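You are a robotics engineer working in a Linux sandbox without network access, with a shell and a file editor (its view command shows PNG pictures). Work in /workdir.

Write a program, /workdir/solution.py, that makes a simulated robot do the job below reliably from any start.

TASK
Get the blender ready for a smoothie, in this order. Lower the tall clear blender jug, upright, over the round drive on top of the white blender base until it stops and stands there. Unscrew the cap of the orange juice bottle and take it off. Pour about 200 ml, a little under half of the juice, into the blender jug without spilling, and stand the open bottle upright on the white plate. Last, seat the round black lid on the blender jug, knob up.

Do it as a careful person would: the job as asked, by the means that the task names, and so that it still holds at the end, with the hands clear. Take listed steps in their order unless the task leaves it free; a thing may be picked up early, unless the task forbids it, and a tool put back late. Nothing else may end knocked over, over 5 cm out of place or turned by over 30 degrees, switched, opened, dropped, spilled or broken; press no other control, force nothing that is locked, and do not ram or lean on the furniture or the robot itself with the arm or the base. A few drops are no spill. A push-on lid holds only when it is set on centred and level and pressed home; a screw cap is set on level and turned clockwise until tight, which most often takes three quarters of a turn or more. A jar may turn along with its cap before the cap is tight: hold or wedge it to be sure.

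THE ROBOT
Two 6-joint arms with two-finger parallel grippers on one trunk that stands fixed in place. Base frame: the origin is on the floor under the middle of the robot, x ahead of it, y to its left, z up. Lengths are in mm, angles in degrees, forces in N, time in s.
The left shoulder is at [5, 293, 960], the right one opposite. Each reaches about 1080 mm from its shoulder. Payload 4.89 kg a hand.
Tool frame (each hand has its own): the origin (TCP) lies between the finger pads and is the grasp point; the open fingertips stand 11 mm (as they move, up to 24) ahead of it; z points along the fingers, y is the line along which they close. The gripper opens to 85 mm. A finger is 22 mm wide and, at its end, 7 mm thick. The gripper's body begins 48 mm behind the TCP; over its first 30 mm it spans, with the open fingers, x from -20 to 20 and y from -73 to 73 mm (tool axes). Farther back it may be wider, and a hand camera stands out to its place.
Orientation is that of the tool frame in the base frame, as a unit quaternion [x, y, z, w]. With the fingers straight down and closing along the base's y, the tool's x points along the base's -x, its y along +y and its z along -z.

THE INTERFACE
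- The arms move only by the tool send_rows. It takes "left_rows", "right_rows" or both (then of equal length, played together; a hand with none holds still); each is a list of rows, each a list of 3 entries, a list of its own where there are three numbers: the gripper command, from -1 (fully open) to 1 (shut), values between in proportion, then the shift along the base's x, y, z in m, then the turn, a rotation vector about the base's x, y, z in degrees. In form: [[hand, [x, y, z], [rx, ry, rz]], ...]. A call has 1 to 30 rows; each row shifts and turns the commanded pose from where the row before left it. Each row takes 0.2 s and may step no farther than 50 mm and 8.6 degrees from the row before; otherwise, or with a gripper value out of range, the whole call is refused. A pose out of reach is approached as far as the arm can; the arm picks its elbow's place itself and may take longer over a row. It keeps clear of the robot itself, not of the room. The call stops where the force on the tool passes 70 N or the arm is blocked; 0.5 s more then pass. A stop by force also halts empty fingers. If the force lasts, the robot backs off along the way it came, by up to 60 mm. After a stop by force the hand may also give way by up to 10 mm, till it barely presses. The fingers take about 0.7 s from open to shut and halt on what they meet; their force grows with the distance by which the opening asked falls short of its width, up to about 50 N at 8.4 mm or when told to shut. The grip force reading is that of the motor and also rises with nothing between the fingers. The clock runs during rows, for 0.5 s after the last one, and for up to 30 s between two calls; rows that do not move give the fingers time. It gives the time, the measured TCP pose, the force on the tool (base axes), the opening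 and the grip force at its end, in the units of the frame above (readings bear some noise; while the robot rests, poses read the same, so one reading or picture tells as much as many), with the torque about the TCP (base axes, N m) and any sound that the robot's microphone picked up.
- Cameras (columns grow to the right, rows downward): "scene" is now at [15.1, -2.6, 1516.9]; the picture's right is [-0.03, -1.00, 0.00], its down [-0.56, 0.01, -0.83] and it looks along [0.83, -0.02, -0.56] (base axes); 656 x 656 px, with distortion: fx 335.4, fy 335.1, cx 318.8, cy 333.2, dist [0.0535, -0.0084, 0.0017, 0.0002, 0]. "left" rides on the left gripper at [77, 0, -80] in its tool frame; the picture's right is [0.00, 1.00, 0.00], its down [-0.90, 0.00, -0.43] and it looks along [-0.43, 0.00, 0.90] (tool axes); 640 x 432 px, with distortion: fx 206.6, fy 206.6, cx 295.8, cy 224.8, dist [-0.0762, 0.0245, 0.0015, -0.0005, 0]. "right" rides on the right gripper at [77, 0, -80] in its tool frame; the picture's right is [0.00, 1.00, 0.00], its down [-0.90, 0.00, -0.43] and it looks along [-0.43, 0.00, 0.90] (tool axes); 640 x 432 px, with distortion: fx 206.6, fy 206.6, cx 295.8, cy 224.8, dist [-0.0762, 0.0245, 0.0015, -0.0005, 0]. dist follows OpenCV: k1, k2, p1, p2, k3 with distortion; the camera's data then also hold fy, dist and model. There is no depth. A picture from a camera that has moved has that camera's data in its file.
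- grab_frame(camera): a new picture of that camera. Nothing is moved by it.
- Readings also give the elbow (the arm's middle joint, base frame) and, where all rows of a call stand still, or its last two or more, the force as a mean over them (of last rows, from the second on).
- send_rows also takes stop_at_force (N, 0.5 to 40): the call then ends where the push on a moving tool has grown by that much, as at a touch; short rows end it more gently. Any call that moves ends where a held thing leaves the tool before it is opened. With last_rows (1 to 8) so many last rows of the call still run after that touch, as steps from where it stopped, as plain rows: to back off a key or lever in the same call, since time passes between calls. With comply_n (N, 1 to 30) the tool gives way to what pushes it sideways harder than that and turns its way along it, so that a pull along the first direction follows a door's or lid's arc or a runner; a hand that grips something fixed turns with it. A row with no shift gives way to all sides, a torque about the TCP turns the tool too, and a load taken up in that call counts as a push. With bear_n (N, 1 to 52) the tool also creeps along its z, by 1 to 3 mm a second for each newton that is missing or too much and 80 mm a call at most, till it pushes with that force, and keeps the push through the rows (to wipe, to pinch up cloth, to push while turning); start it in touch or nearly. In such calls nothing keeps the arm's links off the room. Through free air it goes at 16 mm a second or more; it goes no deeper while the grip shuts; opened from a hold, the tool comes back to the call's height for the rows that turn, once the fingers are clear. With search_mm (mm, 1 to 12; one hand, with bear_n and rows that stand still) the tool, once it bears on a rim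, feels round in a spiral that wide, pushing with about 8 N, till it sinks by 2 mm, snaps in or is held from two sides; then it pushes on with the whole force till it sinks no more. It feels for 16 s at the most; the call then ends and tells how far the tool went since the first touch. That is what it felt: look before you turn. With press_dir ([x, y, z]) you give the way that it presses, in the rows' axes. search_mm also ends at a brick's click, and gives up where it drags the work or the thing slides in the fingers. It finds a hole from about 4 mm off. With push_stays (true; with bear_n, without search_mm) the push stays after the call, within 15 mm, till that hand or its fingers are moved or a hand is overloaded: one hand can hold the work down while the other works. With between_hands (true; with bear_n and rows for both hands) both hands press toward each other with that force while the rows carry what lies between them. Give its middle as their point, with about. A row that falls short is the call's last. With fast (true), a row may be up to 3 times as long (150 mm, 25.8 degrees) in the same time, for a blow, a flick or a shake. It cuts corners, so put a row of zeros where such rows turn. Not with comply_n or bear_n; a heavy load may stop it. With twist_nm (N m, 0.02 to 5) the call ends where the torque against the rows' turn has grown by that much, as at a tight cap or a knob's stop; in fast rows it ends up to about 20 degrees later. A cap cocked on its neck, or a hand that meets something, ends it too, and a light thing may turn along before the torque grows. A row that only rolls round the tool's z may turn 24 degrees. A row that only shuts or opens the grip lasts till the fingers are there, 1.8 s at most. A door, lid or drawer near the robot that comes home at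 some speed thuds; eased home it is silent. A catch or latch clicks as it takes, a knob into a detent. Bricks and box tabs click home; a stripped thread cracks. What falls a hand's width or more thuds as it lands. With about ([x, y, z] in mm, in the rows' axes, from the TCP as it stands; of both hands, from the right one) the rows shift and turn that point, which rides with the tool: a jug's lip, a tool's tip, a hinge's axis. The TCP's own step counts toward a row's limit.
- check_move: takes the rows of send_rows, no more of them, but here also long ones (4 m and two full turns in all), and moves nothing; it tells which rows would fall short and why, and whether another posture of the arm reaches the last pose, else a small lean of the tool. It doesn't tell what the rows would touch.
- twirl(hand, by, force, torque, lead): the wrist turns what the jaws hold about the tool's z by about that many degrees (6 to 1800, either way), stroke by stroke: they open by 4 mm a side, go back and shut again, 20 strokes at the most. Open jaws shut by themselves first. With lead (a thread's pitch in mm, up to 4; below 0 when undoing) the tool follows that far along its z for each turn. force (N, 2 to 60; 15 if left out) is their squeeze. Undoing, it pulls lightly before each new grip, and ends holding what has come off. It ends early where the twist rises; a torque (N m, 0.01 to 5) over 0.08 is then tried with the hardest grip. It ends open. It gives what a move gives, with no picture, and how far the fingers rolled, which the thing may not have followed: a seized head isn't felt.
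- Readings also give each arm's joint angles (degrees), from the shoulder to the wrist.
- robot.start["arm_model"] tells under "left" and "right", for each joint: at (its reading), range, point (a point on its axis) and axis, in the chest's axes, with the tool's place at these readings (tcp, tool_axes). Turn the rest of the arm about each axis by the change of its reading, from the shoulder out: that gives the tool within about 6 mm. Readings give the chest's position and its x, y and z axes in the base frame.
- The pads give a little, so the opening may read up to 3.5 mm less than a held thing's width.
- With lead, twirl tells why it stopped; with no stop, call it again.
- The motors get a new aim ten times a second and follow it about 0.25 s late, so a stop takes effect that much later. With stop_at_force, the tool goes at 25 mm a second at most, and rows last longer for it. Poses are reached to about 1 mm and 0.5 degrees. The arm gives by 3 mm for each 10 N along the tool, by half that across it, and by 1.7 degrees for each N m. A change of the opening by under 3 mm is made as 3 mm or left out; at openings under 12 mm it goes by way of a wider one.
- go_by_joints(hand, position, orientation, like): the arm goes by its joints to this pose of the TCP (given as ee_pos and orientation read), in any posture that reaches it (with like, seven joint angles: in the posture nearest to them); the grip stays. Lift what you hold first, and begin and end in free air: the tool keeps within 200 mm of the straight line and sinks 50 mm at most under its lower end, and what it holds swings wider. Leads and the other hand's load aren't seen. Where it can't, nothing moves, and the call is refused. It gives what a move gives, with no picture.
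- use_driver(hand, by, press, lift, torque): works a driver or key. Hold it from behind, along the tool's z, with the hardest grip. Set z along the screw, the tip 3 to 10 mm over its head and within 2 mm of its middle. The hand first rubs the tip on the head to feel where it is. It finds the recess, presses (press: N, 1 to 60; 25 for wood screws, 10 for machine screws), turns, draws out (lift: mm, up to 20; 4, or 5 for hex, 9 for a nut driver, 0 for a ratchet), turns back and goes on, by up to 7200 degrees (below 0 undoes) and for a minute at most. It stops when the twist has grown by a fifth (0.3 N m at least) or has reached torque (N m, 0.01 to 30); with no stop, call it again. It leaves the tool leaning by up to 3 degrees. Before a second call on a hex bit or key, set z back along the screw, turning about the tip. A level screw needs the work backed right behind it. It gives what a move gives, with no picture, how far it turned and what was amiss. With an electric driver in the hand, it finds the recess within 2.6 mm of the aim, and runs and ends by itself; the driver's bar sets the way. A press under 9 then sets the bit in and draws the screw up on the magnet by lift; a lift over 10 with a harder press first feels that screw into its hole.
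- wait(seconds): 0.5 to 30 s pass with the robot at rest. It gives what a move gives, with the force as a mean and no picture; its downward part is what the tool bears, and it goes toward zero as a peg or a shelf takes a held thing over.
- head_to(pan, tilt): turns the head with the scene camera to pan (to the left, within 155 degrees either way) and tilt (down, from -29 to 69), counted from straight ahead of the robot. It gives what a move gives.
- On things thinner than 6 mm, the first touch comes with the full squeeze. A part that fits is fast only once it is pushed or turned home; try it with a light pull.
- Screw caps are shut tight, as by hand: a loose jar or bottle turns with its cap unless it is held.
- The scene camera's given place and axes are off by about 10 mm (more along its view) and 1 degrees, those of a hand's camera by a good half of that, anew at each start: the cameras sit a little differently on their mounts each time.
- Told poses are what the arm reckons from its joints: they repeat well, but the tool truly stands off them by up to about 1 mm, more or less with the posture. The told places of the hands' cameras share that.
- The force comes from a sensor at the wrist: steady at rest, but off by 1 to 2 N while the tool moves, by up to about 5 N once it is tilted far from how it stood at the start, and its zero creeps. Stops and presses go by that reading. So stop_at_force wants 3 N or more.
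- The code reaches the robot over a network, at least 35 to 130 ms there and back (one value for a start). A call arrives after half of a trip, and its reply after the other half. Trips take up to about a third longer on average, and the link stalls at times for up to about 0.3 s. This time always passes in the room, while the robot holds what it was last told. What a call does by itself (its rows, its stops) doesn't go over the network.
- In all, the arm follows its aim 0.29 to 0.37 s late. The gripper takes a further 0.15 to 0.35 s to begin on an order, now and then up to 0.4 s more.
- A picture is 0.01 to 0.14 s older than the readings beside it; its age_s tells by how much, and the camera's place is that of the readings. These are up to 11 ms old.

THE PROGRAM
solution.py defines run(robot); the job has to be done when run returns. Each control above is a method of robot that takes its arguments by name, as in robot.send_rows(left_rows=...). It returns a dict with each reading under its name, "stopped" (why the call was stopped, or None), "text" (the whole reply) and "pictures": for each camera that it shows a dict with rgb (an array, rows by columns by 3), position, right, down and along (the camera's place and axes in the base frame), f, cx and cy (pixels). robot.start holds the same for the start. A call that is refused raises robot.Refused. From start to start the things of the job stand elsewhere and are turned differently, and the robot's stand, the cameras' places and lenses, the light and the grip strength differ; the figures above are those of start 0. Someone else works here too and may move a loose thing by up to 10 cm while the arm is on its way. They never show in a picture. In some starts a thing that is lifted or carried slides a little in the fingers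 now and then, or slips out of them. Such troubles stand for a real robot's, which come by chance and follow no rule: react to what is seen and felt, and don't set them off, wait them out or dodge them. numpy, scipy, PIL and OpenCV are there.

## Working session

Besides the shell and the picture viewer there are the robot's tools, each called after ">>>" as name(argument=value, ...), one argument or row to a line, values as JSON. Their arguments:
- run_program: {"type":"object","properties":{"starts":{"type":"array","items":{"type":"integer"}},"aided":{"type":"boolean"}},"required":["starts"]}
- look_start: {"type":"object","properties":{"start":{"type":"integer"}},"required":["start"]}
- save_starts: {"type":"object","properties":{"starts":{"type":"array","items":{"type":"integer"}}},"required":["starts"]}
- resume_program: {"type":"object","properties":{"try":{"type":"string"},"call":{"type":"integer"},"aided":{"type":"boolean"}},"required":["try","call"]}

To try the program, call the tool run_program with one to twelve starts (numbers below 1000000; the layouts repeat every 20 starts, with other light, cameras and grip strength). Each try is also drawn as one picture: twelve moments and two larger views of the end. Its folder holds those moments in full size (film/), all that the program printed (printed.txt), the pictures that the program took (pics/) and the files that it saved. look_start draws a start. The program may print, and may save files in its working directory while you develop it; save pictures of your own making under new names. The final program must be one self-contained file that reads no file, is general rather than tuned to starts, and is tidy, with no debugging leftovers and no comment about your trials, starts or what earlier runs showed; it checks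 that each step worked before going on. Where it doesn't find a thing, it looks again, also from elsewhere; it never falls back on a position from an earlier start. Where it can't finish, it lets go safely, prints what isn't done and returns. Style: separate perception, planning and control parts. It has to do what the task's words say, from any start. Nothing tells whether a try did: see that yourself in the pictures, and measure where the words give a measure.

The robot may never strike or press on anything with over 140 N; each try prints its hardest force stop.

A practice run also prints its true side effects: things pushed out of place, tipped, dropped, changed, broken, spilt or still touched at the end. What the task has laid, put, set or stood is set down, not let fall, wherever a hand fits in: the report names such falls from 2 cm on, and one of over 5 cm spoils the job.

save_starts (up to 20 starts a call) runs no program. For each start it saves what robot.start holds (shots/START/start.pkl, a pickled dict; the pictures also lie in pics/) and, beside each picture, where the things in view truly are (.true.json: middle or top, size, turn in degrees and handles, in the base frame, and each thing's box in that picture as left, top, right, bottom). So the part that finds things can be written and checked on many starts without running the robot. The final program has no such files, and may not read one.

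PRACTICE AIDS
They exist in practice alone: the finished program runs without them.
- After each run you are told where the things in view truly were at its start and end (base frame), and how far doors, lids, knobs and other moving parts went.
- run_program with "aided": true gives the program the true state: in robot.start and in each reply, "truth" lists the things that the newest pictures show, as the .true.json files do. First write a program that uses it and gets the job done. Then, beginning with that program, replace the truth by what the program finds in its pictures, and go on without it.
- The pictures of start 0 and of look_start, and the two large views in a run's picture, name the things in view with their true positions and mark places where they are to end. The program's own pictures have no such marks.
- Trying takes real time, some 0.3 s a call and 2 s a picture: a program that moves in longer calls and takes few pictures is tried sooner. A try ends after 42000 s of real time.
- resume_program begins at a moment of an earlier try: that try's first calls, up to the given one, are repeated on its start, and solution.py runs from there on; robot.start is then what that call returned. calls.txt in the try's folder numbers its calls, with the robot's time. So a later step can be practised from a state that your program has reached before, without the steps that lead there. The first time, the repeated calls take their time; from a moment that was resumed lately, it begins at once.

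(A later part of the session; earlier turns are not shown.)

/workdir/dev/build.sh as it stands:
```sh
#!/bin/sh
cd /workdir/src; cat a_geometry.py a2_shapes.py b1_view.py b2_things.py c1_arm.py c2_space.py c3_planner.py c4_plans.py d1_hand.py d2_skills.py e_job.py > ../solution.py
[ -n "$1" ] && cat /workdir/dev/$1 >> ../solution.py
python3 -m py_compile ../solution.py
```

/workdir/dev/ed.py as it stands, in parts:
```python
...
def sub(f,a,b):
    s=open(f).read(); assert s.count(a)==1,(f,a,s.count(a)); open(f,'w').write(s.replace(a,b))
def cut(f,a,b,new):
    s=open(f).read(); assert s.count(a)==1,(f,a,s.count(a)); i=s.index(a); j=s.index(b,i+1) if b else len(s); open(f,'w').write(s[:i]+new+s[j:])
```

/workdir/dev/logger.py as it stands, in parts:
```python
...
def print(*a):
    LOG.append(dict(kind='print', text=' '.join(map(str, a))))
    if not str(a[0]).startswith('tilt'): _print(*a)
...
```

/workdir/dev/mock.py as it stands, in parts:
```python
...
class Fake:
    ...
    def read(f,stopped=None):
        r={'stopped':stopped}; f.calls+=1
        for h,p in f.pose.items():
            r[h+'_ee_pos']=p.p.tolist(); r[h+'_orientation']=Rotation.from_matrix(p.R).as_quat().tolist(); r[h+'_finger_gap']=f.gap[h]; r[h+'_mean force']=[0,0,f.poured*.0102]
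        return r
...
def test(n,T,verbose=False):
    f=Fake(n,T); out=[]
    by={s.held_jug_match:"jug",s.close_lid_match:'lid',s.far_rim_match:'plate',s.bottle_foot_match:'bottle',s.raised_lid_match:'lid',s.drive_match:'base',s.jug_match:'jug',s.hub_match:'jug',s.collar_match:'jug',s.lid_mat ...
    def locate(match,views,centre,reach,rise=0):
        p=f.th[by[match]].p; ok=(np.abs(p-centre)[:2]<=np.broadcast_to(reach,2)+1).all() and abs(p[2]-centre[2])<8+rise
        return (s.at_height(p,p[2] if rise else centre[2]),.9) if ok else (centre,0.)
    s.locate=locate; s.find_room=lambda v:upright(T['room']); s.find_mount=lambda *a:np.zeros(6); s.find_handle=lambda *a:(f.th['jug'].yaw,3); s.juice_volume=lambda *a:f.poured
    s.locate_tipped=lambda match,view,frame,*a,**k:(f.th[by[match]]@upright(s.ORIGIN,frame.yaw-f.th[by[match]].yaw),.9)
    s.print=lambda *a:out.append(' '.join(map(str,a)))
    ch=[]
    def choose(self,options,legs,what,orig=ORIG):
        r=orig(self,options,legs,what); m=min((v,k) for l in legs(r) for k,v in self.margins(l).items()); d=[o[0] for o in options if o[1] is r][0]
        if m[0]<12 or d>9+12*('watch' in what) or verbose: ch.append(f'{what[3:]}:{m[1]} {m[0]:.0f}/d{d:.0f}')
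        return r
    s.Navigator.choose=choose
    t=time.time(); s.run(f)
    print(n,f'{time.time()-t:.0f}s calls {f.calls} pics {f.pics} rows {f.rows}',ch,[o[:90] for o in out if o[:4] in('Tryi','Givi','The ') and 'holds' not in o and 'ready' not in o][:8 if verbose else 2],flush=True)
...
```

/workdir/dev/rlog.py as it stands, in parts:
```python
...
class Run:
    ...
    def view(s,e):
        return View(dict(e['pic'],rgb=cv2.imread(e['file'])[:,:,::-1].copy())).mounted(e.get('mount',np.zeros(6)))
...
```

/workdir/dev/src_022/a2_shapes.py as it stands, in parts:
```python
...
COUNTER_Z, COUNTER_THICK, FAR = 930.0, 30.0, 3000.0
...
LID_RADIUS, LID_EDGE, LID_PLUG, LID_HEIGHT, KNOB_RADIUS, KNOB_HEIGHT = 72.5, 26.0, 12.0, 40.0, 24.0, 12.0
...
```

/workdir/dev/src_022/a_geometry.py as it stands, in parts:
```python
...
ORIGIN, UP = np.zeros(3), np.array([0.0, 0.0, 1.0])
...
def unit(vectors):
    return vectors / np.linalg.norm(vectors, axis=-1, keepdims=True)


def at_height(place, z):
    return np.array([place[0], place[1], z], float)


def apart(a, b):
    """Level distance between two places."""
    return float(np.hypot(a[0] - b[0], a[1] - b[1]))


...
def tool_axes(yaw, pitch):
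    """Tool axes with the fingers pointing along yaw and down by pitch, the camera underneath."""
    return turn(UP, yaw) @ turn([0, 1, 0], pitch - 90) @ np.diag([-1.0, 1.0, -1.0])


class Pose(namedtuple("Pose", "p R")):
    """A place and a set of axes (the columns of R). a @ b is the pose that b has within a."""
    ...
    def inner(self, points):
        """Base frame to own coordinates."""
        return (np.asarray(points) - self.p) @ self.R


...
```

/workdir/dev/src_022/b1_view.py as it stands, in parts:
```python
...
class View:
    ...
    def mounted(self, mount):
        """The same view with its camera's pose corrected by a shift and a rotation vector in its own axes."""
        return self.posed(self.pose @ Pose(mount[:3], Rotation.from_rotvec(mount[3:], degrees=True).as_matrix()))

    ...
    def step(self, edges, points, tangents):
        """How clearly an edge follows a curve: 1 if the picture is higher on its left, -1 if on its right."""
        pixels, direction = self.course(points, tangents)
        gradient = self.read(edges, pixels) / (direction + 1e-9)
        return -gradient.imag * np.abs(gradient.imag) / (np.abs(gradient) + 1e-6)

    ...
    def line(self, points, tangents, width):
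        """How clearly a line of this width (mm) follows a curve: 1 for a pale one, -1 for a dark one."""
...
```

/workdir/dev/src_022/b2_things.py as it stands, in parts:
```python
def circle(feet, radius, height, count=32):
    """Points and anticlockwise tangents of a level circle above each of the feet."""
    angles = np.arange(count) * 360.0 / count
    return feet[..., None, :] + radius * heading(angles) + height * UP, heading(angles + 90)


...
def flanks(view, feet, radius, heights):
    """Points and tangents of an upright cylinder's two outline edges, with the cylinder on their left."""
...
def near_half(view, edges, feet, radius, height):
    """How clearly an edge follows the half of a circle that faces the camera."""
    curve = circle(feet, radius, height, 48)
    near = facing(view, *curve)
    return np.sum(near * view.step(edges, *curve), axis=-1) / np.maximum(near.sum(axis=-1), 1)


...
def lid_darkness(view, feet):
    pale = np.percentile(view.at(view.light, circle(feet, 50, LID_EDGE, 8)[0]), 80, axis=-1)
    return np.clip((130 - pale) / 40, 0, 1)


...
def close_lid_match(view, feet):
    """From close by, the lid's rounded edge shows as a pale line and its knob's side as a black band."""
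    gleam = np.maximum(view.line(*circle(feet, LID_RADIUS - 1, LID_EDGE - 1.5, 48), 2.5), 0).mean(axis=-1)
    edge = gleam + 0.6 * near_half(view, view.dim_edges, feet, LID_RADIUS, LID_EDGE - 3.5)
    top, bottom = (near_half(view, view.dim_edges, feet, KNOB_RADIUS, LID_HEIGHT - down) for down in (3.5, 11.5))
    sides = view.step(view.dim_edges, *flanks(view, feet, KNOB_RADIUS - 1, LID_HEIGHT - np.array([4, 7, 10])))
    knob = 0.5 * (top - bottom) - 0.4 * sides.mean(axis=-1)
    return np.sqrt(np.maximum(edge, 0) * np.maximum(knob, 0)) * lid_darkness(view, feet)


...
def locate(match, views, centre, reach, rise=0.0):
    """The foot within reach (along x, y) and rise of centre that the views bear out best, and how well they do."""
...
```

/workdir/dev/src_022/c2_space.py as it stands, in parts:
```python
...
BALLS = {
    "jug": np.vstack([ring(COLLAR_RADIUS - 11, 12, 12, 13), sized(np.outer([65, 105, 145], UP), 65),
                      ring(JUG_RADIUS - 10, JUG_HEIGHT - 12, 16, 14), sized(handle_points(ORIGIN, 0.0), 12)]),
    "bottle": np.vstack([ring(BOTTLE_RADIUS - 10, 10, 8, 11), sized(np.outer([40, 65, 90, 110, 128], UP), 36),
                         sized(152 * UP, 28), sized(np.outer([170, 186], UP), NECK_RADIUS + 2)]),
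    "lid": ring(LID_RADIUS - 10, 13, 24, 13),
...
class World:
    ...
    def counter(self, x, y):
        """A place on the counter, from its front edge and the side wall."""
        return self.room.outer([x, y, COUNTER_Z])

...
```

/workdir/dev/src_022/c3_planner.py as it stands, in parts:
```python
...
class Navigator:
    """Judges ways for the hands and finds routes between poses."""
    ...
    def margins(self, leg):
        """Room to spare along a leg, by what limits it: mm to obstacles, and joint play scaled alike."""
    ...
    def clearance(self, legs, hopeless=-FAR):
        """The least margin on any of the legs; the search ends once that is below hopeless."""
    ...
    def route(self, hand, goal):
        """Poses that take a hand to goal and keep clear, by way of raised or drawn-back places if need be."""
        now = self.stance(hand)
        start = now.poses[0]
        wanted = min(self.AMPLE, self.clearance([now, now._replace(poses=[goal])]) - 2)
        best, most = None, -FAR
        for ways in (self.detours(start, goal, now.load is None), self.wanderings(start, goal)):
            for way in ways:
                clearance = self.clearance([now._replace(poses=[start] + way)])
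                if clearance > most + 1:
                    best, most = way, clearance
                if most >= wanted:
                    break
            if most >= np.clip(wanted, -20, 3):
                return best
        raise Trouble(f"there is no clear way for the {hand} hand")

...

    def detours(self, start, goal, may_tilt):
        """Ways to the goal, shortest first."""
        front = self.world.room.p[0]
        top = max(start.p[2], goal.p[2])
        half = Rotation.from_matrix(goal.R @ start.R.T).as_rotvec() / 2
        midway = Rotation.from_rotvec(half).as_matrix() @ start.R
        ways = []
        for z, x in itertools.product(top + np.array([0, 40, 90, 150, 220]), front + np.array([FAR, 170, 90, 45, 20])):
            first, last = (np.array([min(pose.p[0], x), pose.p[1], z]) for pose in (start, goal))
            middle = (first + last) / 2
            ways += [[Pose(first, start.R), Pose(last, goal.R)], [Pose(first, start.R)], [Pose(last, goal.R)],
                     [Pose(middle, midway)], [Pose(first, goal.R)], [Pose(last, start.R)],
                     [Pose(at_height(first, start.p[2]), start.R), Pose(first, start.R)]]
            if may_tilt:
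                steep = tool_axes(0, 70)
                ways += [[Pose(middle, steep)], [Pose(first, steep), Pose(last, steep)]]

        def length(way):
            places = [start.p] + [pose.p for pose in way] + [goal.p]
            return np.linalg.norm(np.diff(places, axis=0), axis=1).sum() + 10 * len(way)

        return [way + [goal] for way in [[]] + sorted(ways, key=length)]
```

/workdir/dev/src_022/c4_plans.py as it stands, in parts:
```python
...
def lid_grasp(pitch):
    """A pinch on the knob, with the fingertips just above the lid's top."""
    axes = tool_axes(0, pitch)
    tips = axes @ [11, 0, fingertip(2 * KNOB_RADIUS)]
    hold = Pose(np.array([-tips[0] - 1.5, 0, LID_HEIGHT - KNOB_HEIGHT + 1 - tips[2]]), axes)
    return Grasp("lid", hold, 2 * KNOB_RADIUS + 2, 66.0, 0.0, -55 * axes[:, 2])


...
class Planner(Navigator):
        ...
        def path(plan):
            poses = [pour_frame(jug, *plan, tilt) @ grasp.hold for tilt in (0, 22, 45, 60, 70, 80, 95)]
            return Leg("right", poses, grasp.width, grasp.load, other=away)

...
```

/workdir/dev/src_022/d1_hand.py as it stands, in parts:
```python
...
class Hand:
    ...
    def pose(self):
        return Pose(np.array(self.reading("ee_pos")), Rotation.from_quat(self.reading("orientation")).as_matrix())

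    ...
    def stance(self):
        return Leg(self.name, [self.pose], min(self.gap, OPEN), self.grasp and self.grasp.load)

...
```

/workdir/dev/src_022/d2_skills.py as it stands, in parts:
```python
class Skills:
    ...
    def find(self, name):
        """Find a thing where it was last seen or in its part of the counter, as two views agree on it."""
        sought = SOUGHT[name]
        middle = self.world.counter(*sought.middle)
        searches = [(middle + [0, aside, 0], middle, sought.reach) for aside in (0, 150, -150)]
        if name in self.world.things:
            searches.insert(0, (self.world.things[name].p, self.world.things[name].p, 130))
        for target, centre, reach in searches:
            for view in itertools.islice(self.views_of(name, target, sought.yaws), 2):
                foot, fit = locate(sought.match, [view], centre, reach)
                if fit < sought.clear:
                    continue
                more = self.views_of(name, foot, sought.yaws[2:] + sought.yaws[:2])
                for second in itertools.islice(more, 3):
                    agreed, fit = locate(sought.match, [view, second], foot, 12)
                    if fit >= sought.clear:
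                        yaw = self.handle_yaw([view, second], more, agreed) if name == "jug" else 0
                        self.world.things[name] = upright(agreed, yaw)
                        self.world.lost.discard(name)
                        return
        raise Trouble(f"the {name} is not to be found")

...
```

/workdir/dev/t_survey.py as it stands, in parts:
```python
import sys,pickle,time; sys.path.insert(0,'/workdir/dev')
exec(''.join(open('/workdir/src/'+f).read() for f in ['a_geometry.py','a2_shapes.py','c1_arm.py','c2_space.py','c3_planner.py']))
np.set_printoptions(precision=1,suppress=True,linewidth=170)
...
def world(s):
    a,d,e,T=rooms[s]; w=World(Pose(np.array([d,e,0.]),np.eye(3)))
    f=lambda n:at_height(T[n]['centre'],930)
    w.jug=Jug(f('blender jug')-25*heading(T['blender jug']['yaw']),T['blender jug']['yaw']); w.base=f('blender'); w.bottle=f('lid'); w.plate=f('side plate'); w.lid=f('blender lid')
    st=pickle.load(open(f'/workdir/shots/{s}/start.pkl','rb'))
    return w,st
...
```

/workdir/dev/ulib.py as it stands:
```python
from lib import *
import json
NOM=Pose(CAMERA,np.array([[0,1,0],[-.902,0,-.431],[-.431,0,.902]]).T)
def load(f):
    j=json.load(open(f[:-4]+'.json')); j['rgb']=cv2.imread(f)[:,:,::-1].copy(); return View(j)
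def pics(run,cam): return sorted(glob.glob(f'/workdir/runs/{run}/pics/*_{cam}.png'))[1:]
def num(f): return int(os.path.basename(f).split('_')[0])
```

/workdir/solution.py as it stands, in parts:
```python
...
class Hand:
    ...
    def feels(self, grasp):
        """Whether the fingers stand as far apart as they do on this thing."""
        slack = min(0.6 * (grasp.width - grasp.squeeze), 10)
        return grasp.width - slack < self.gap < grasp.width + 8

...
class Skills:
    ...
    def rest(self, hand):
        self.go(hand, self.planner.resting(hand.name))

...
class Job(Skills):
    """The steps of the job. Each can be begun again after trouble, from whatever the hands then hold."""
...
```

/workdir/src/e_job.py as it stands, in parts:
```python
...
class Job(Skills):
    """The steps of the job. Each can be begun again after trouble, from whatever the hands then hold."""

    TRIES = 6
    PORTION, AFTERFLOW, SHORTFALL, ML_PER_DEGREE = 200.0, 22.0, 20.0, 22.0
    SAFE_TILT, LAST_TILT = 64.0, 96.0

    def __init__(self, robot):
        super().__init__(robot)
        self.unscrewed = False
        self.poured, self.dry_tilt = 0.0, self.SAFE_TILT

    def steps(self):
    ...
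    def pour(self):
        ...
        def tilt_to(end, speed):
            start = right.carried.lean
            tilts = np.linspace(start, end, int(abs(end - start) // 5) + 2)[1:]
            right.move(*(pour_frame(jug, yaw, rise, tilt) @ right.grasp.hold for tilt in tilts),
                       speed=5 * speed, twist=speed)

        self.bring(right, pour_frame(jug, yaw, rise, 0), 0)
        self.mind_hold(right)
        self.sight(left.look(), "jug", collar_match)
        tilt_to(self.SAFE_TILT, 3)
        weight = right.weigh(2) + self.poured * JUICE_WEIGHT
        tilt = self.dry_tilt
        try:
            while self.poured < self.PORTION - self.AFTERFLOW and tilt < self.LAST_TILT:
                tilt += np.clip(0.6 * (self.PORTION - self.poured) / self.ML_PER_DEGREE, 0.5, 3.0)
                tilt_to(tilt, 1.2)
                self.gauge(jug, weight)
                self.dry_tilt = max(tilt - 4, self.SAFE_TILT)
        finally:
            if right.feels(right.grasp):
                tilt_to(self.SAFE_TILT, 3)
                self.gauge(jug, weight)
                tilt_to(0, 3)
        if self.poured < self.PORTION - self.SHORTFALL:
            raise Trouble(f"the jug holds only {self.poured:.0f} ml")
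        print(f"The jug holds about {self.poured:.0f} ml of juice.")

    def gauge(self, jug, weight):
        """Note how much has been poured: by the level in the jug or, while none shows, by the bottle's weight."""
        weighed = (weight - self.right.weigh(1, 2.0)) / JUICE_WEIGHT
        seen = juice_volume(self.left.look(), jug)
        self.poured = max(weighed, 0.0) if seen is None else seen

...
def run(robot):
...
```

View /workdir/view/m.png

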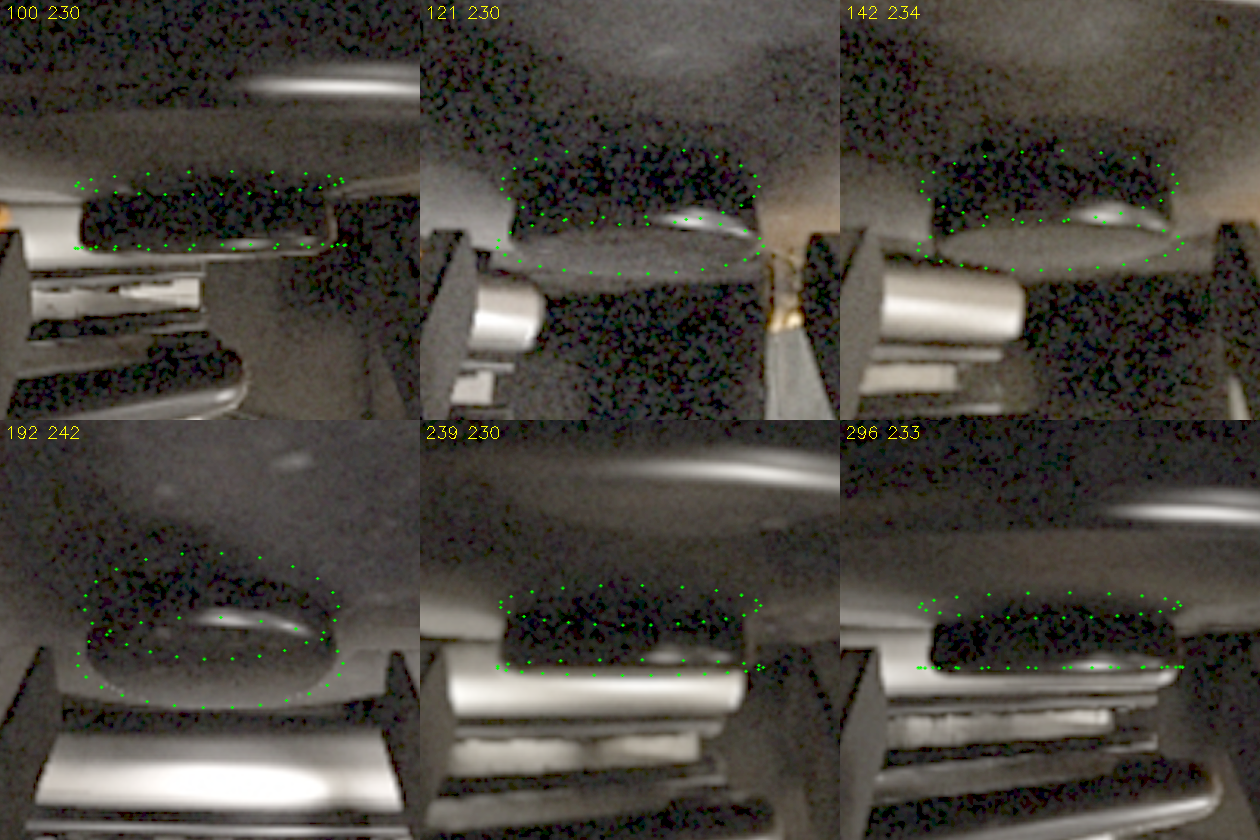

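```bash
cd /workdir/dev; cat > t_u3.py <<'E'
from ulib import *
D=pickle.load(open('closelid.pkl','rb'))
V=[(load(f).mounted(m),foot,unit(at_height(Pose(*t).R[:,2],0))) for s,f,m,foot,t in D]
def mk(gr=1,gz=1.5,ez=3.5,er=0,kt=3.5,kb=11.5,kr=24,sr=23,w=.4):
    def f(view,feet):
        gleam = np.maximum(view.line(*circle(feet, LID_RADIUS - gr, LID_EDGE - gz, 48), 2.5), 0).mean(axis=-1)
        edge = gleam + 0.6 * near_half(view, view.dim_edges, feet, LID_RADIUS+er, LID_EDGE - ez)
        top, bottom = (near_half(view, view.dim_edges, feet, kr, LID_HEIGHT - down) for down in (kt, kb))
        sides = view.step(view.dim_edges, *flanks(view, feet, sr, LID_HEIGHT - np.array([4, 7, 10])))
        knob = 0.5 * (top - bottom) - w * sides.mean(axis=-1)
        return np.sqrt(np.maximum(edge, 0) * np.maximum(knob, 0)) * lid_darkness(view, feet)
    return f
def ev(**k):
    f=mk(**k); r=[]
    for v,foot,a in V:
        p,fit=locate(f,[v],foot,9); r.append(((p-foot)@a,(p-foot)@np.cross(UP,a),fit))
    r=np.array(r); print(k,'along',r[:,0].reshape(-1,3).mean(0),'sd',r[:,0].reshape(-1,3).std(0),'across sd %.2f'%r[:,1].std(),'fit',r[:,2].reshape(-1,3).mean(0),'min %.2f'%r[:,2].min(),flush=True)
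ev()
for k in [dict(sr=24),dict(sr=24.5),dict(gr=0),dict(gr=2),dict(gz=2.5),dict(gz=.5),dict(er=1),dict(ez=4.5),dict(ez=2.5),dict(kt=2.5),dict(kt=4.5),dict(kb=12.5),dict(kb=10.5)]: ev(**k)
E
time python3 t_u3.py
```

```text
{} along [-0.67 -1.84 -2.26] sd [1.52 1.25 0.94] across sd 1.06 fit [0.47 0.41 0.4 ] min 0.29
{'sr': 24} along [-0.57 -0.92 -0.9 ] sd [1.42 1.57 1.65] across sd 1.02 fit [0.46 0.41 0.42] min 0.30
{'sr': 24.5} along [-0.17 -0.95 -1.06] sd [1.54 1.67 2.22] across sd 1.43 fit [0.46 0.39 0.4 ] min 0.29
{'gr': 0} along [-0.62 -0.8  -2.2 ] sd [1.33 1.46 0.98] across sd 0.98 fit [0.47 0.4  0.39] min 0.30
{'gr': 2} along [-0.54 -2.36 -2.37] sd [1.94 1.34 0.89] across sd 1.28 fit [0.43 0.4  0.4 ] min 0.31
{'gz': 2.5} along [ 0.12 -0.73 -1.96] sd [1.17 1.45 1.15] across sd 1.13 fit [0.48 0.42 0.42] min 0.33
{'gz': 0.5} along [-0.28 -1.47 -2.29] sd [1.63 1.62 0.98] across sd 1.15 fit [0.44 0.38 0.38] min 0.29
{'er': 1} along [-0.44 -1.05 -1.07] sd [1.54 1.32 1.1 ] across sd 1.09 fit [0.44 0.4  0.38] min 0.27
{'ez': 4.5} along [-0.07 -0.48 -0.57] sd [1.6  1.39 1.26] across sd 1.17 fit [0.44 0.4  0.38] min 0.28
{'ez': 2.5} along [-1.2  -2.31 -3.28] sd [1.39 1.78 1.51] across sd 0.90 fit [0.48 0.41 0.4 ] min 0.31
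{'kt': 2.5} along [-0.96 -2.11 -2.27] sd [1.43 1.3  0.97] across sd 1.13 fit [0.44 0.39 0.36] min 0.21
{'kt': 4.5} along [-0.5  -1.28 -2.24] sd [1.53 1.66 0.9 ] across sd 1.06 fit [0.46 0.4  0.4 ] min 0.33
{'kb': 12.5} along [-0.58 -2.06 -2.15] sd [1.49 0.89 0.97] across sd 1.13 fit [0.44 0.4  0.4 ] min 0.29
{'kb': 10.5} along [-1.22 -1.89 -2.19] sd [1.25 1.16 0.98] across sd 0.98 fit [0.47 0.43 0.41] min 0.35
real	0m13.505s
user	0m13.314s
sys	0m0.375s
```

```bash
cd /workdir/dev; sed -i '/^ev()/,$d' t_u3.py; cat >> t_u3.py <<'E'
for k in [dict(gz=2.5,ez=4,kb=10.5),dict(gz=2.5,ez=4,kb=10.5,sr=23.5),dict(gz=2.5,ez=4.5,kb=10.5),dict(gz=2.5,ez=4,kb=10.5,sr=24),dict(gz=2.5,ez=4.5,kb=10.5,sr=23.5,kt=4),dict(gz=2,gr=.5,ez=4,er=.5,kb=10.5,sr=23.5,kt=4),dict(gz=2,gr=.5,ez=4.5,er=0,kb=10.5,sr=23.5,kt=4)]: ev(**k)
E
python3 t_u3.py
```

```text
{'gz': 2.5, 'ez': 4, 'kb': 10.5} along [-0.45 -1.21 -1.54] sd [1.28 0.98 1.06] across sd 1.14 fit [0.46 0.44 0.43] min 0.34
{'gz': 2.5, 'ez': 4, 'kb': 10.5, 'sr': 23.5} along [-0.17 -1.09 -1.52] sd [1.01 0.83 0.85] across sd 1.13 fit [0.46 0.44 0.46] min 0.35
{'gz': 2.5, 'ez': 4.5, 'kb': 10.5} along [-0.21 -0.8  -0.75] sd [1.13 0.94 1.12] across sd 1.20 fit [0.45 0.43 0.42] min 0.33
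{'gz': 2.5, 'ez': 4, 'kb': 10.5, 'sr': 24} along [-0.23 -0.84 -1.2 ] sd [1.35 0.93 0.75] across sd 1.16 fit [0.45 0.43 0.46] min 0.32
{'gz': 2.5, 'ez': 4.5, 'kb': 10.5, 'sr': 23.5, 'kt': 4} along [ 0.08 -0.71 -0.7 ] sd [0.99 0.86 0.85] across sd 1.18 fit [0.46 0.44 0.45] min 0.36
{'gz': 2, 'gr': 0.5, 'ez': 4, 'er': 0.5, 'kb': 10.5, 'sr': 23.5, 'kt': 4} along [-0.1  -0.81 -0.77] sd [1.13 0.86 0.88] across sd 0.95 fit [0.46 0.43 0.45] min 0.35
{'gz': 2, 'gr': 0.5, 'ez': 4.5, 'er': 0, 'kb': 10.5, 'sr': 23.5, 'kt': 4} along [-0.09 -0.61 -0.73] sd [1.09 0.74 0.84] across sd 0.99 fit [0.46 0.44 0.45] min 0.36
```

```bash
cd /workdir/dev; cp -r ../src src_023; cat ed.py; cat > e12.py <<'E'
from ed import *
sub('b2_things.py','''    gleam = np.maximum(view.line(*circle(feet, LID_RADIUS - 1, LID_EDGE - 1.5, 48), 2.5), 0).mean(axis=-1)
    edge = gleam + 0.6 * near_half(view, view.dim_edges, feet, LID_RADIUS, LID_EDGE - 3.5)
    top, bottom = (near_half(view, view.dim_edges, feet, KNOB_RADIUS, LID_HEIGHT - down) for down in (3.5, 11.5))
    sides = view.step(view.dim_edges, *flanks(view, feet, KNOB_RADIUS - 1, LID_HEIGHT - np.array([4, 7, 10])))
''','''    gleam = np.maximum(view.line(*circle(feet, LID_RADIUS - 0.5, LID_EDGE - 2, 48), 2.5), 0).mean(axis=-1)
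    edge = gleam + 0.6 * near_half(view, view.dim_edges, feet, LID_RADIUS, LID_EDGE - 4.5)
    top, bottom = (near_half(view, view.dim_edges, feet, KNOB_RADIUS, LID_HEIGHT - down) for down in (4, 10.5))
    sides = view.step(view.dim_edges, *flanks(view, feet, KNOB_RADIUS - 0.5, LID_HEIGHT - np.array([4, 7, 10])))
''')
sub('c4_plans.py','''    """A pinch on the knob, with the fingertips just above the lid's top."""''','''    """A pinch on the knob, as deep as can be: the fingertips' lowest corners are on the lid's top, at its middle."""''')
sub('c4_plans.py','''np.array([-tips[0] - 1.5, 0, LID_HEIGHT - KNOB_HEIGHT + 1 - tips[2]])''','''np.array([0.5, 0, LID_HEIGHT - KNOB_HEIGHT]) - tips''')
sub('c3_planner.py','''self.detours(start, goal, now.load is None)''','''self.detours(start, goal, now.load is not None)''')
cut('c3_planner.py','''    def detours(''','''        return [way + [goal]''','''    def detours(self, start, goal, laden):
        """Ways to the goal, the best first: short ones, on which a load rises straight up over the counter."""
        front = self.world.room.p[0]
        top = max(start.p[2], goal.p[2])
        half = Rotation.from_matrix(goal.R @ start.R.T).as_rotvec() / 2
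        midway = Rotation.from_rotvec(half).as_matrix() @ start.R
        ways = []
        for z, x in itertools.product(top + np.array([0, 40, 90, 150, 220]), front + np.array([FAR, 170, 90, 45, 20])):
            first, last = (np.array([min(pose.p[0], x), pose.p[1], z]) for pose in (start, goal))
            middle = (first + last) / 2
            ways += [[Pose(first, start.R), Pose(last, goal.R)], [Pose(first, start.R)], [Pose(last, goal.R)],
                     [Pose(middle, midway)], [Pose(first, goal.R)], [Pose(last, start.R)]]
            for spot in np.linspace(first, middle, 4 if laden else 1):
                ways += [[Pose(at_height(spot, start.p[2]), start.R), Pose(spot, start.R)]]
            if not laden:
                steep = tool_axes(0, 70)
                ways += [[Pose(middle, steep)], [Pose(first, steep), Pose(last, steep)]]

        def cost(way):
            places = np.array([pose.p for pose in (start, *way, goal)])
            shifts = np.diff(places, axis=0)
            slant = np.clip(shifts[:, 2], 0, np.hypot(shifts[:, 0], shifts[:, 1])).sum()
            brink = np.maximum(front + 70 - places[1:-1, 0], 0).sum()
            return np.linalg.norm(shifts, axis=1).sum() + 10 * len(way) + laden * (3 * slant + brink)

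''')
sub('c3_planner.py','''[[]] + sorted(ways, key=length)]''','''sorted([[], *ways], key=cost)]''')
sub('d2_skills.py','''        """Find a thing where it was last seen or in its part of the counter, as two views agree on it."""''','''        """Find a thing where it was last seen, in its part of the counter or along all of it, as two views agree."""''')
sub('d2_skills.py','''        if name in self.world.things:
            searches.insert(0,''','''        stretches = sorted((self.world.counter(150, y) for y in range(150, 1100, 230)), key=lambda p: apart(p, middle))
        searches += [(stretch, stretch, 150) for stretch in stretches]
        if name in self.world.things:
            searches.insert(0,''')
sub('e_job.py','''    PORTION, AFTERFLOW, SHORTFALL, ML_PER_DEGREE = 200.0, 22.0, 20.0, 22.0''','''    PORTION, AFTERFLOW, SHORTFALL, ML_PER_DEGREE = 200.0, 22.0, 14.0, 22.0''')
E
python3 e12.py; sed -n '/def detours/,$p' ../src/c3_planner.py | tail -12
```

```text
import os
os.chdir('/workdir/src')
def sub(f,a,b):
    s=open(f).read(); assert s.count(a)==1,(f,a,s.count(a)); open(f,'w').write(s.replace(a,b))
def cut(f,a,b,new):
    s=open(f).read(); assert s.count(a)==1,(f,a,s.count(a)); i=s.index(a); j=s.index(b,i+1) if b else len(s); open(f,'w').write(s[:i]+new+s[j:])
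            if not laden:
                steep = tool_axes(0, 70)
                ways += [[Pose(middle, steep)], [Pose(first, steep), Pose(last, steep)]]

        def cost(way):
            places = np.array([pose.p for pose in (start, *way, goal)])
            shifts = np.diff(places, axis=0)
            slant = np.clip(shifts[:, 2], 0, np.hypot(shifts[:, 0], shifts[:, 1])).sum()
            brink = np.maximum(front + 70 - places[1:-1, 0], 0).sum()
            return np.linalg.norm(shifts, axis=1).sum() + 10 * len(way) + laden * (3 * slant + brink)

        return [way + [goal] for way in sorted([[], *ways], key=cost)]
```

```bash
cd /workdir/dev; cat > e13.py <<'E'
from ed import *
cut('e_job.py','''            while self.poured < self.PORTION - self.AFTERFLOW''','''        if self.poured < self.PORTION - self.SHORTFALL:
            raise''','''            while self.poured < self.PORTION - self.SHORTFALL and tilt < self.LAST_TILT:
                tilt += np.clip(0.6 * (self.PORTION - self.poured) / self.ML_PER_DEGREE, 0.5, 3.0)
                tilt_to(tilt, 1.2)
                self.dry_tilt = max(tilt - 4, self.SAFE_TILT)
                self.gauge(jug, weight)
                if self.poured > self.PORTION - self.AFTERFLOW:
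                    # Running juice blurs the level: stop the flow and read it again at rest.
                    tilt_to(self.SAFE_TILT, 3)
                    self.gauge(jug, weight)
        finally:
            if right.feels(right.grasp):
                tilt_to(0, 3)
''')
E
python3 e13.py; cd ..; dev/build.sh; awk 'length>120' solution.py; cat > dev/t_routes.py <<'E'
import sys; sys.argv=sys.argv[:1]
src=open('/workdir/dev/mock.py').read(); i=src.index("ORIG=") if "ORIG=" in src else None
print(src[src.index("    t=time.time(); s.run(f)"):])
E
python3 dev/t_routes.py
```

```text
    t=time.time(); s.run(f)
    print(n,f'{time.time()-t:.0f}s calls {f.calls} pics {f.pics} rows {f.rows}',ch,[o[:90] for o in out if o[:4] in('Tryi','Givi','The ') and 'holds' not in o and 'ready' not in o][:8 if verbose else 2],flush=True)
ORIG=s.Navigator.choose
if __name__=='__main__':
    a=sys.argv[1:]
    if a and a[0]=='rand':
        rng=np.random.default_rng(int(a[1])); R=dict(jug=72,base=95,bottle=37,plate=100,lid=75)
        for n in D:
            T=dict(D[n]); k=rng.choice(['jug','bottle','plate','lid','base'])
            for i in range(500):
                p=D[n][k]+rng.uniform(50,100)*s.heading(rng.uniform(0,360)); loc=p-T['room']
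                if loc[0]>R[k]*.8 and loc[1]>R[k] and all(s.apart(p,T[o])>R[k]+R[o]+10 for o in R if o!=k) and all(s.box_distance(loc+20*UP,*b)>R[k]+5 for nm,b in s.FURNITURE.items() if nm!='counter'): T[k]=p; break
            T['handle']=rng.uniform(-180,180); print(k,T[k][:2],end=' '); test(n,T)
    else:
        for n in ([int(x) for x in a] or D): test(n,D[n],bool(a))
```

```bash
cd /workdir; cat > dev/t_routes.py <<'E'
import sys; sys.path.insert(0,'/workdir/dev')
import mock; from mock import *
orig=s.Navigator.route
def route(self,hand,goal):
    w=orig(self,hand,goal); now=self.stance(hand)
    if now.load is not None and goal.p[2]>now.poses[0].p[2]+60:
        f=lambda p:'(%.0f %.0f %.0f)'%tuple(self.world.room.inner(p.p)-[0,0,930])
        print('   ',{len(v):k for k,v in s.BALLS.items()}[len(now.load)],' '.join(f(p) for p in [now.poses[0]]+w),'c%.0f'%self.clearance([now._replace(poses=now.poses+w)]))
    return w
s.Navigator.route=route
for n in D: test(n,D[n])
E
python3 dev/t_routes.py
```

```text
    jug (52 556 228) (104 581 228) (104 581 377) (362 706 377) c29
    bottle (33 405 125) (98 425 125) (98 425 328) (420 524 328) c34
    lid (63 974 84) (20 926 84) (20 926 428) (371 689 428) c12
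0 4s calls 177 pics 53 rows 880 [] []
    jug (57 612 224) (76 607 224) (76 607 374) (305 577 374) c28
    bottle (63 514 125) (81 495 125) (81 495 328) (337 403 328) c25
    lid (65 991 86) (45 920 86) (45 920 430) (292 567 430) c13
1 2s calls 179 pics 53 rows 881 [] []
    jug (82 779 228) (82 779 417) (266 564 417) (266 564 377) c26
    bottle (69 579 125) (80 494 125) (80 494 328) (332 409 328) c27
    lid (63 950 86) (77 761 86) (77 761 430) (287 573 430) c12
2 2s calls 179 pics 53 rows 888 [] []
    jug (40 787 228) (78 750 228) (78 750 377) (270 565 377) c29
    bottle (86 539 125) (128 471 125) (128 471 328) (337 403 328) c28
    lid (71 972 86) (45 904 86) (45 904 430) (293 568 430) c12
3 2s calls 178 pics 53 rows 880 [] []
    jug (91 641 228) (91 641 377) (393 700 377) c29
    bottle (88 543 125) (88 543 328) (451 518 328) c34
    lid (61 1000 84) (20 947 84) (20 947 428) (402 683 428) c13
4 3s calls 179 pics 53 rows 892 [] []
    jug (114 731 224) (114 731 374) (269 545 374) c-12
    bottle (48 572 125) (20 471 125) (20 471 328) (301 371 328) c26
    lid (92 999 87) (90 767 87) (90 767 431) (260 534 431) c5
5 3s calls 178 pics 53 rows 887 [] []
    jug (14 645 224) (66 622 224) (66 622 374) (305 577 374) c29
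    bottle (55 463 125) (182 431 125) (182 431 328) (309 398 328) c29
    lid (69 953 86) (80 760 86) (80 760 430) (292 567 430) c12
6 3s calls 178 pics 53 rows 874 [] []
    jug (11 713 228) (64 710 228) (64 710 377) (385 705 377) c29
    bottle (116 499 125) (116 499 328) (443 523 328) c34
    lid (86 979 85) (45 930 85) (45 930 429) (396 687 429) c6
7 4s calls 187 pics 54 rows 947 ['unscrew the cap:other arm 22/d18'] []
    jug (108 639 224) (108 639 374) (302 578 374) c29
    bottle (85 527 125) (128 465 125) (128 465 328) (337 403 328) c30
    lid (81 998 87) (45 926 87) (45 926 431) (296 566 431) c12
8 2s calls 178 pics 53 rows 879 [] []
    jug (19 634 224) (69 605 224) (69 605 374) (305 546 374) c29
    bottle (34 536 125) (102 454 125) (102 454 328) (337 372 328) c26
    lid (75 956 86) (83 746 86) (83 746 430) (292 536 430) c12
9 2s calls 179 pics 53 rows 894 [] []
    jug (51 573 224) (51 573 374) (305 577 374) c20
    bottle (59 473 125) (106 461 125) (106 461 328) (337 403 328) c33
    lid (60 909 86) (45 852 86) (45 852 430) (292 567 430) c15
11 3s calls 177 pics 53 rows 863 [] []
    jug (108 639 224) (108 639 374) (292 628 374) c27
    bottle (66 499 125) (66 499 328) (327 453 328) c34
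    lid (91 1000 87) (45 936 87) (45 936 431) (286 616 431) c6
12 3s calls 188 pics 54 rows 931 ['unscrew the cap:other arm 22/d17'] []
    jug (51 672 224) (51 672 374) (298 657 374) c29
    bottle (38 572 125) (87 557 125) (87 557 328) (333 482 328) c29
    lid (86 909 87) (45 865 87) (45 865 431) (292 645 431) c12
13 2s calls 178 pics 53 rows 888 ['put the cap down:lid 34/d10'] []
    jug (24 703 224) (71 682 224) (71 682 374) (305 577 374) c29
    bottle (112 504 125) (131 470 125) (131 470 328) (337 403 328) c28
    lid (80 983 86) (45 913 86) (45 913 430) (292 567 430) c12
14 2s calls 178 pics 53 rows 874 [] []
    jug (108 675 224) (108 675 374) (305 577 374) c17
    bottle (96 446 125) (96 446 328) (337 403 328) c34
    lid (62 1018 86) (45 942 86) (45 942 430) (292 567 430) c13
15 2s calls 176 pics 53 rows 861 [] []
    jug (62 593 231) (62 593 381) (406 708 381) c29
    bottle (70 438 125) (70 438 328) (492 519 328) c27
    lid (64 907 84) (45 794 84) (45 794 428) (442 681 428) c12
16 4s calls 179 pics 53 rows 893 [] []
    jug (89 577 224) (89 577 374) (357 692 374) c29
    bottle (29 453 125) (211 485 125) (211 485 328) (392 517 328) c28
    lid (57 924 85) (45 803 85) (45 803 429) (345 681 429) c16
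17 6s calls 178 pics 53 rows 875 [] []
    jug (64 592 224) (64 592 374) (302 578 374) c29
    bottle (80 460 125) (80 460 328) (337 403 328) c29
    lid (83 946 87) (86 756 87) (86 756 431) (296 566 431) c12
18 6s calls 179 pics 53 rows 871 [] []
    jug (71 618 228) (71 618 378) (285 541 378) c29
    bottle (86 521 125) (88 436 125) (88 436 328) (331 352 328) c26
    lid (80 948 85) (45 876 85) (45 876 429) (284 516 429) c11
19 3s calls 177 pics 53 rows 877 [] []
```

```bash
cd /workdir; cat > dev/t_routes2.py <<'E'
import sys; sys.path.insert(0,'/workdir/dev')
import mock; from mock import *
orig=s.Navigator.route
def route(self,hand,goal):
    w=orig(self,hand,goal); now=self.stance(hand); m=self.margins(now._replace(poses=now.poses+w)); k=min(m,key=m.get)
    if m[k]<8:
        f=lambda p:'(%.0f %.0f %.0f)'%tuple(self.world.room.inner(p.p)-[0,0,930])
        print('   ',now.load is not None and {len(v):k for k,v in s.BALLS.items()}[len(now.load)],' '.join(f(p) for p in [now.poses[0]]+w),k,'%.0f'%m[k],'now %.0f'%self.margins(now)[k])
    return w
s.Navigator.route=route
for n in D: test(n,D[n])
E
python3 dev/t_routes2.py | grep -B0 -A1 '^  '
```

```text
    jug (114 731 224) (114 731 374) (269 545 374) sandwich press's handle -12 now -12
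    lid (92 999 87) (90 767 87) (90 767 431) (260 534 431) sandwich press 5 now 5
5 4s calls 178 pics 53 rows 887 [] []
--
    False (-85 505 253) (-63 403 142) joints 6 now 45
    lid (86 979 85) (45 930 85) (45 930 429) (396 687 429) sandwich press 6 now 6
7 4s calls 187 pics 54 rows 947 ['unscrew the cap:other arm 22/d18'] []
--
    lid (91 1000 87) (45 936 87) (45 936 431) (286 616 431) sandwich press 6 now 6
12 3s calls 188 pics 54 rows 931 ['unscrew the cap:other arm 22/d17'] []
```

```bash
cd /workdir; cat > dev/short.py <<'E'
_steps = Job.steps
Job.steps = lambda self: [_steps(self)[n] for n in (0, 1, 5)]
E
dev/build.sh logger.py; cat dev/short.py >> solution.py
```

```text
(no output)
```

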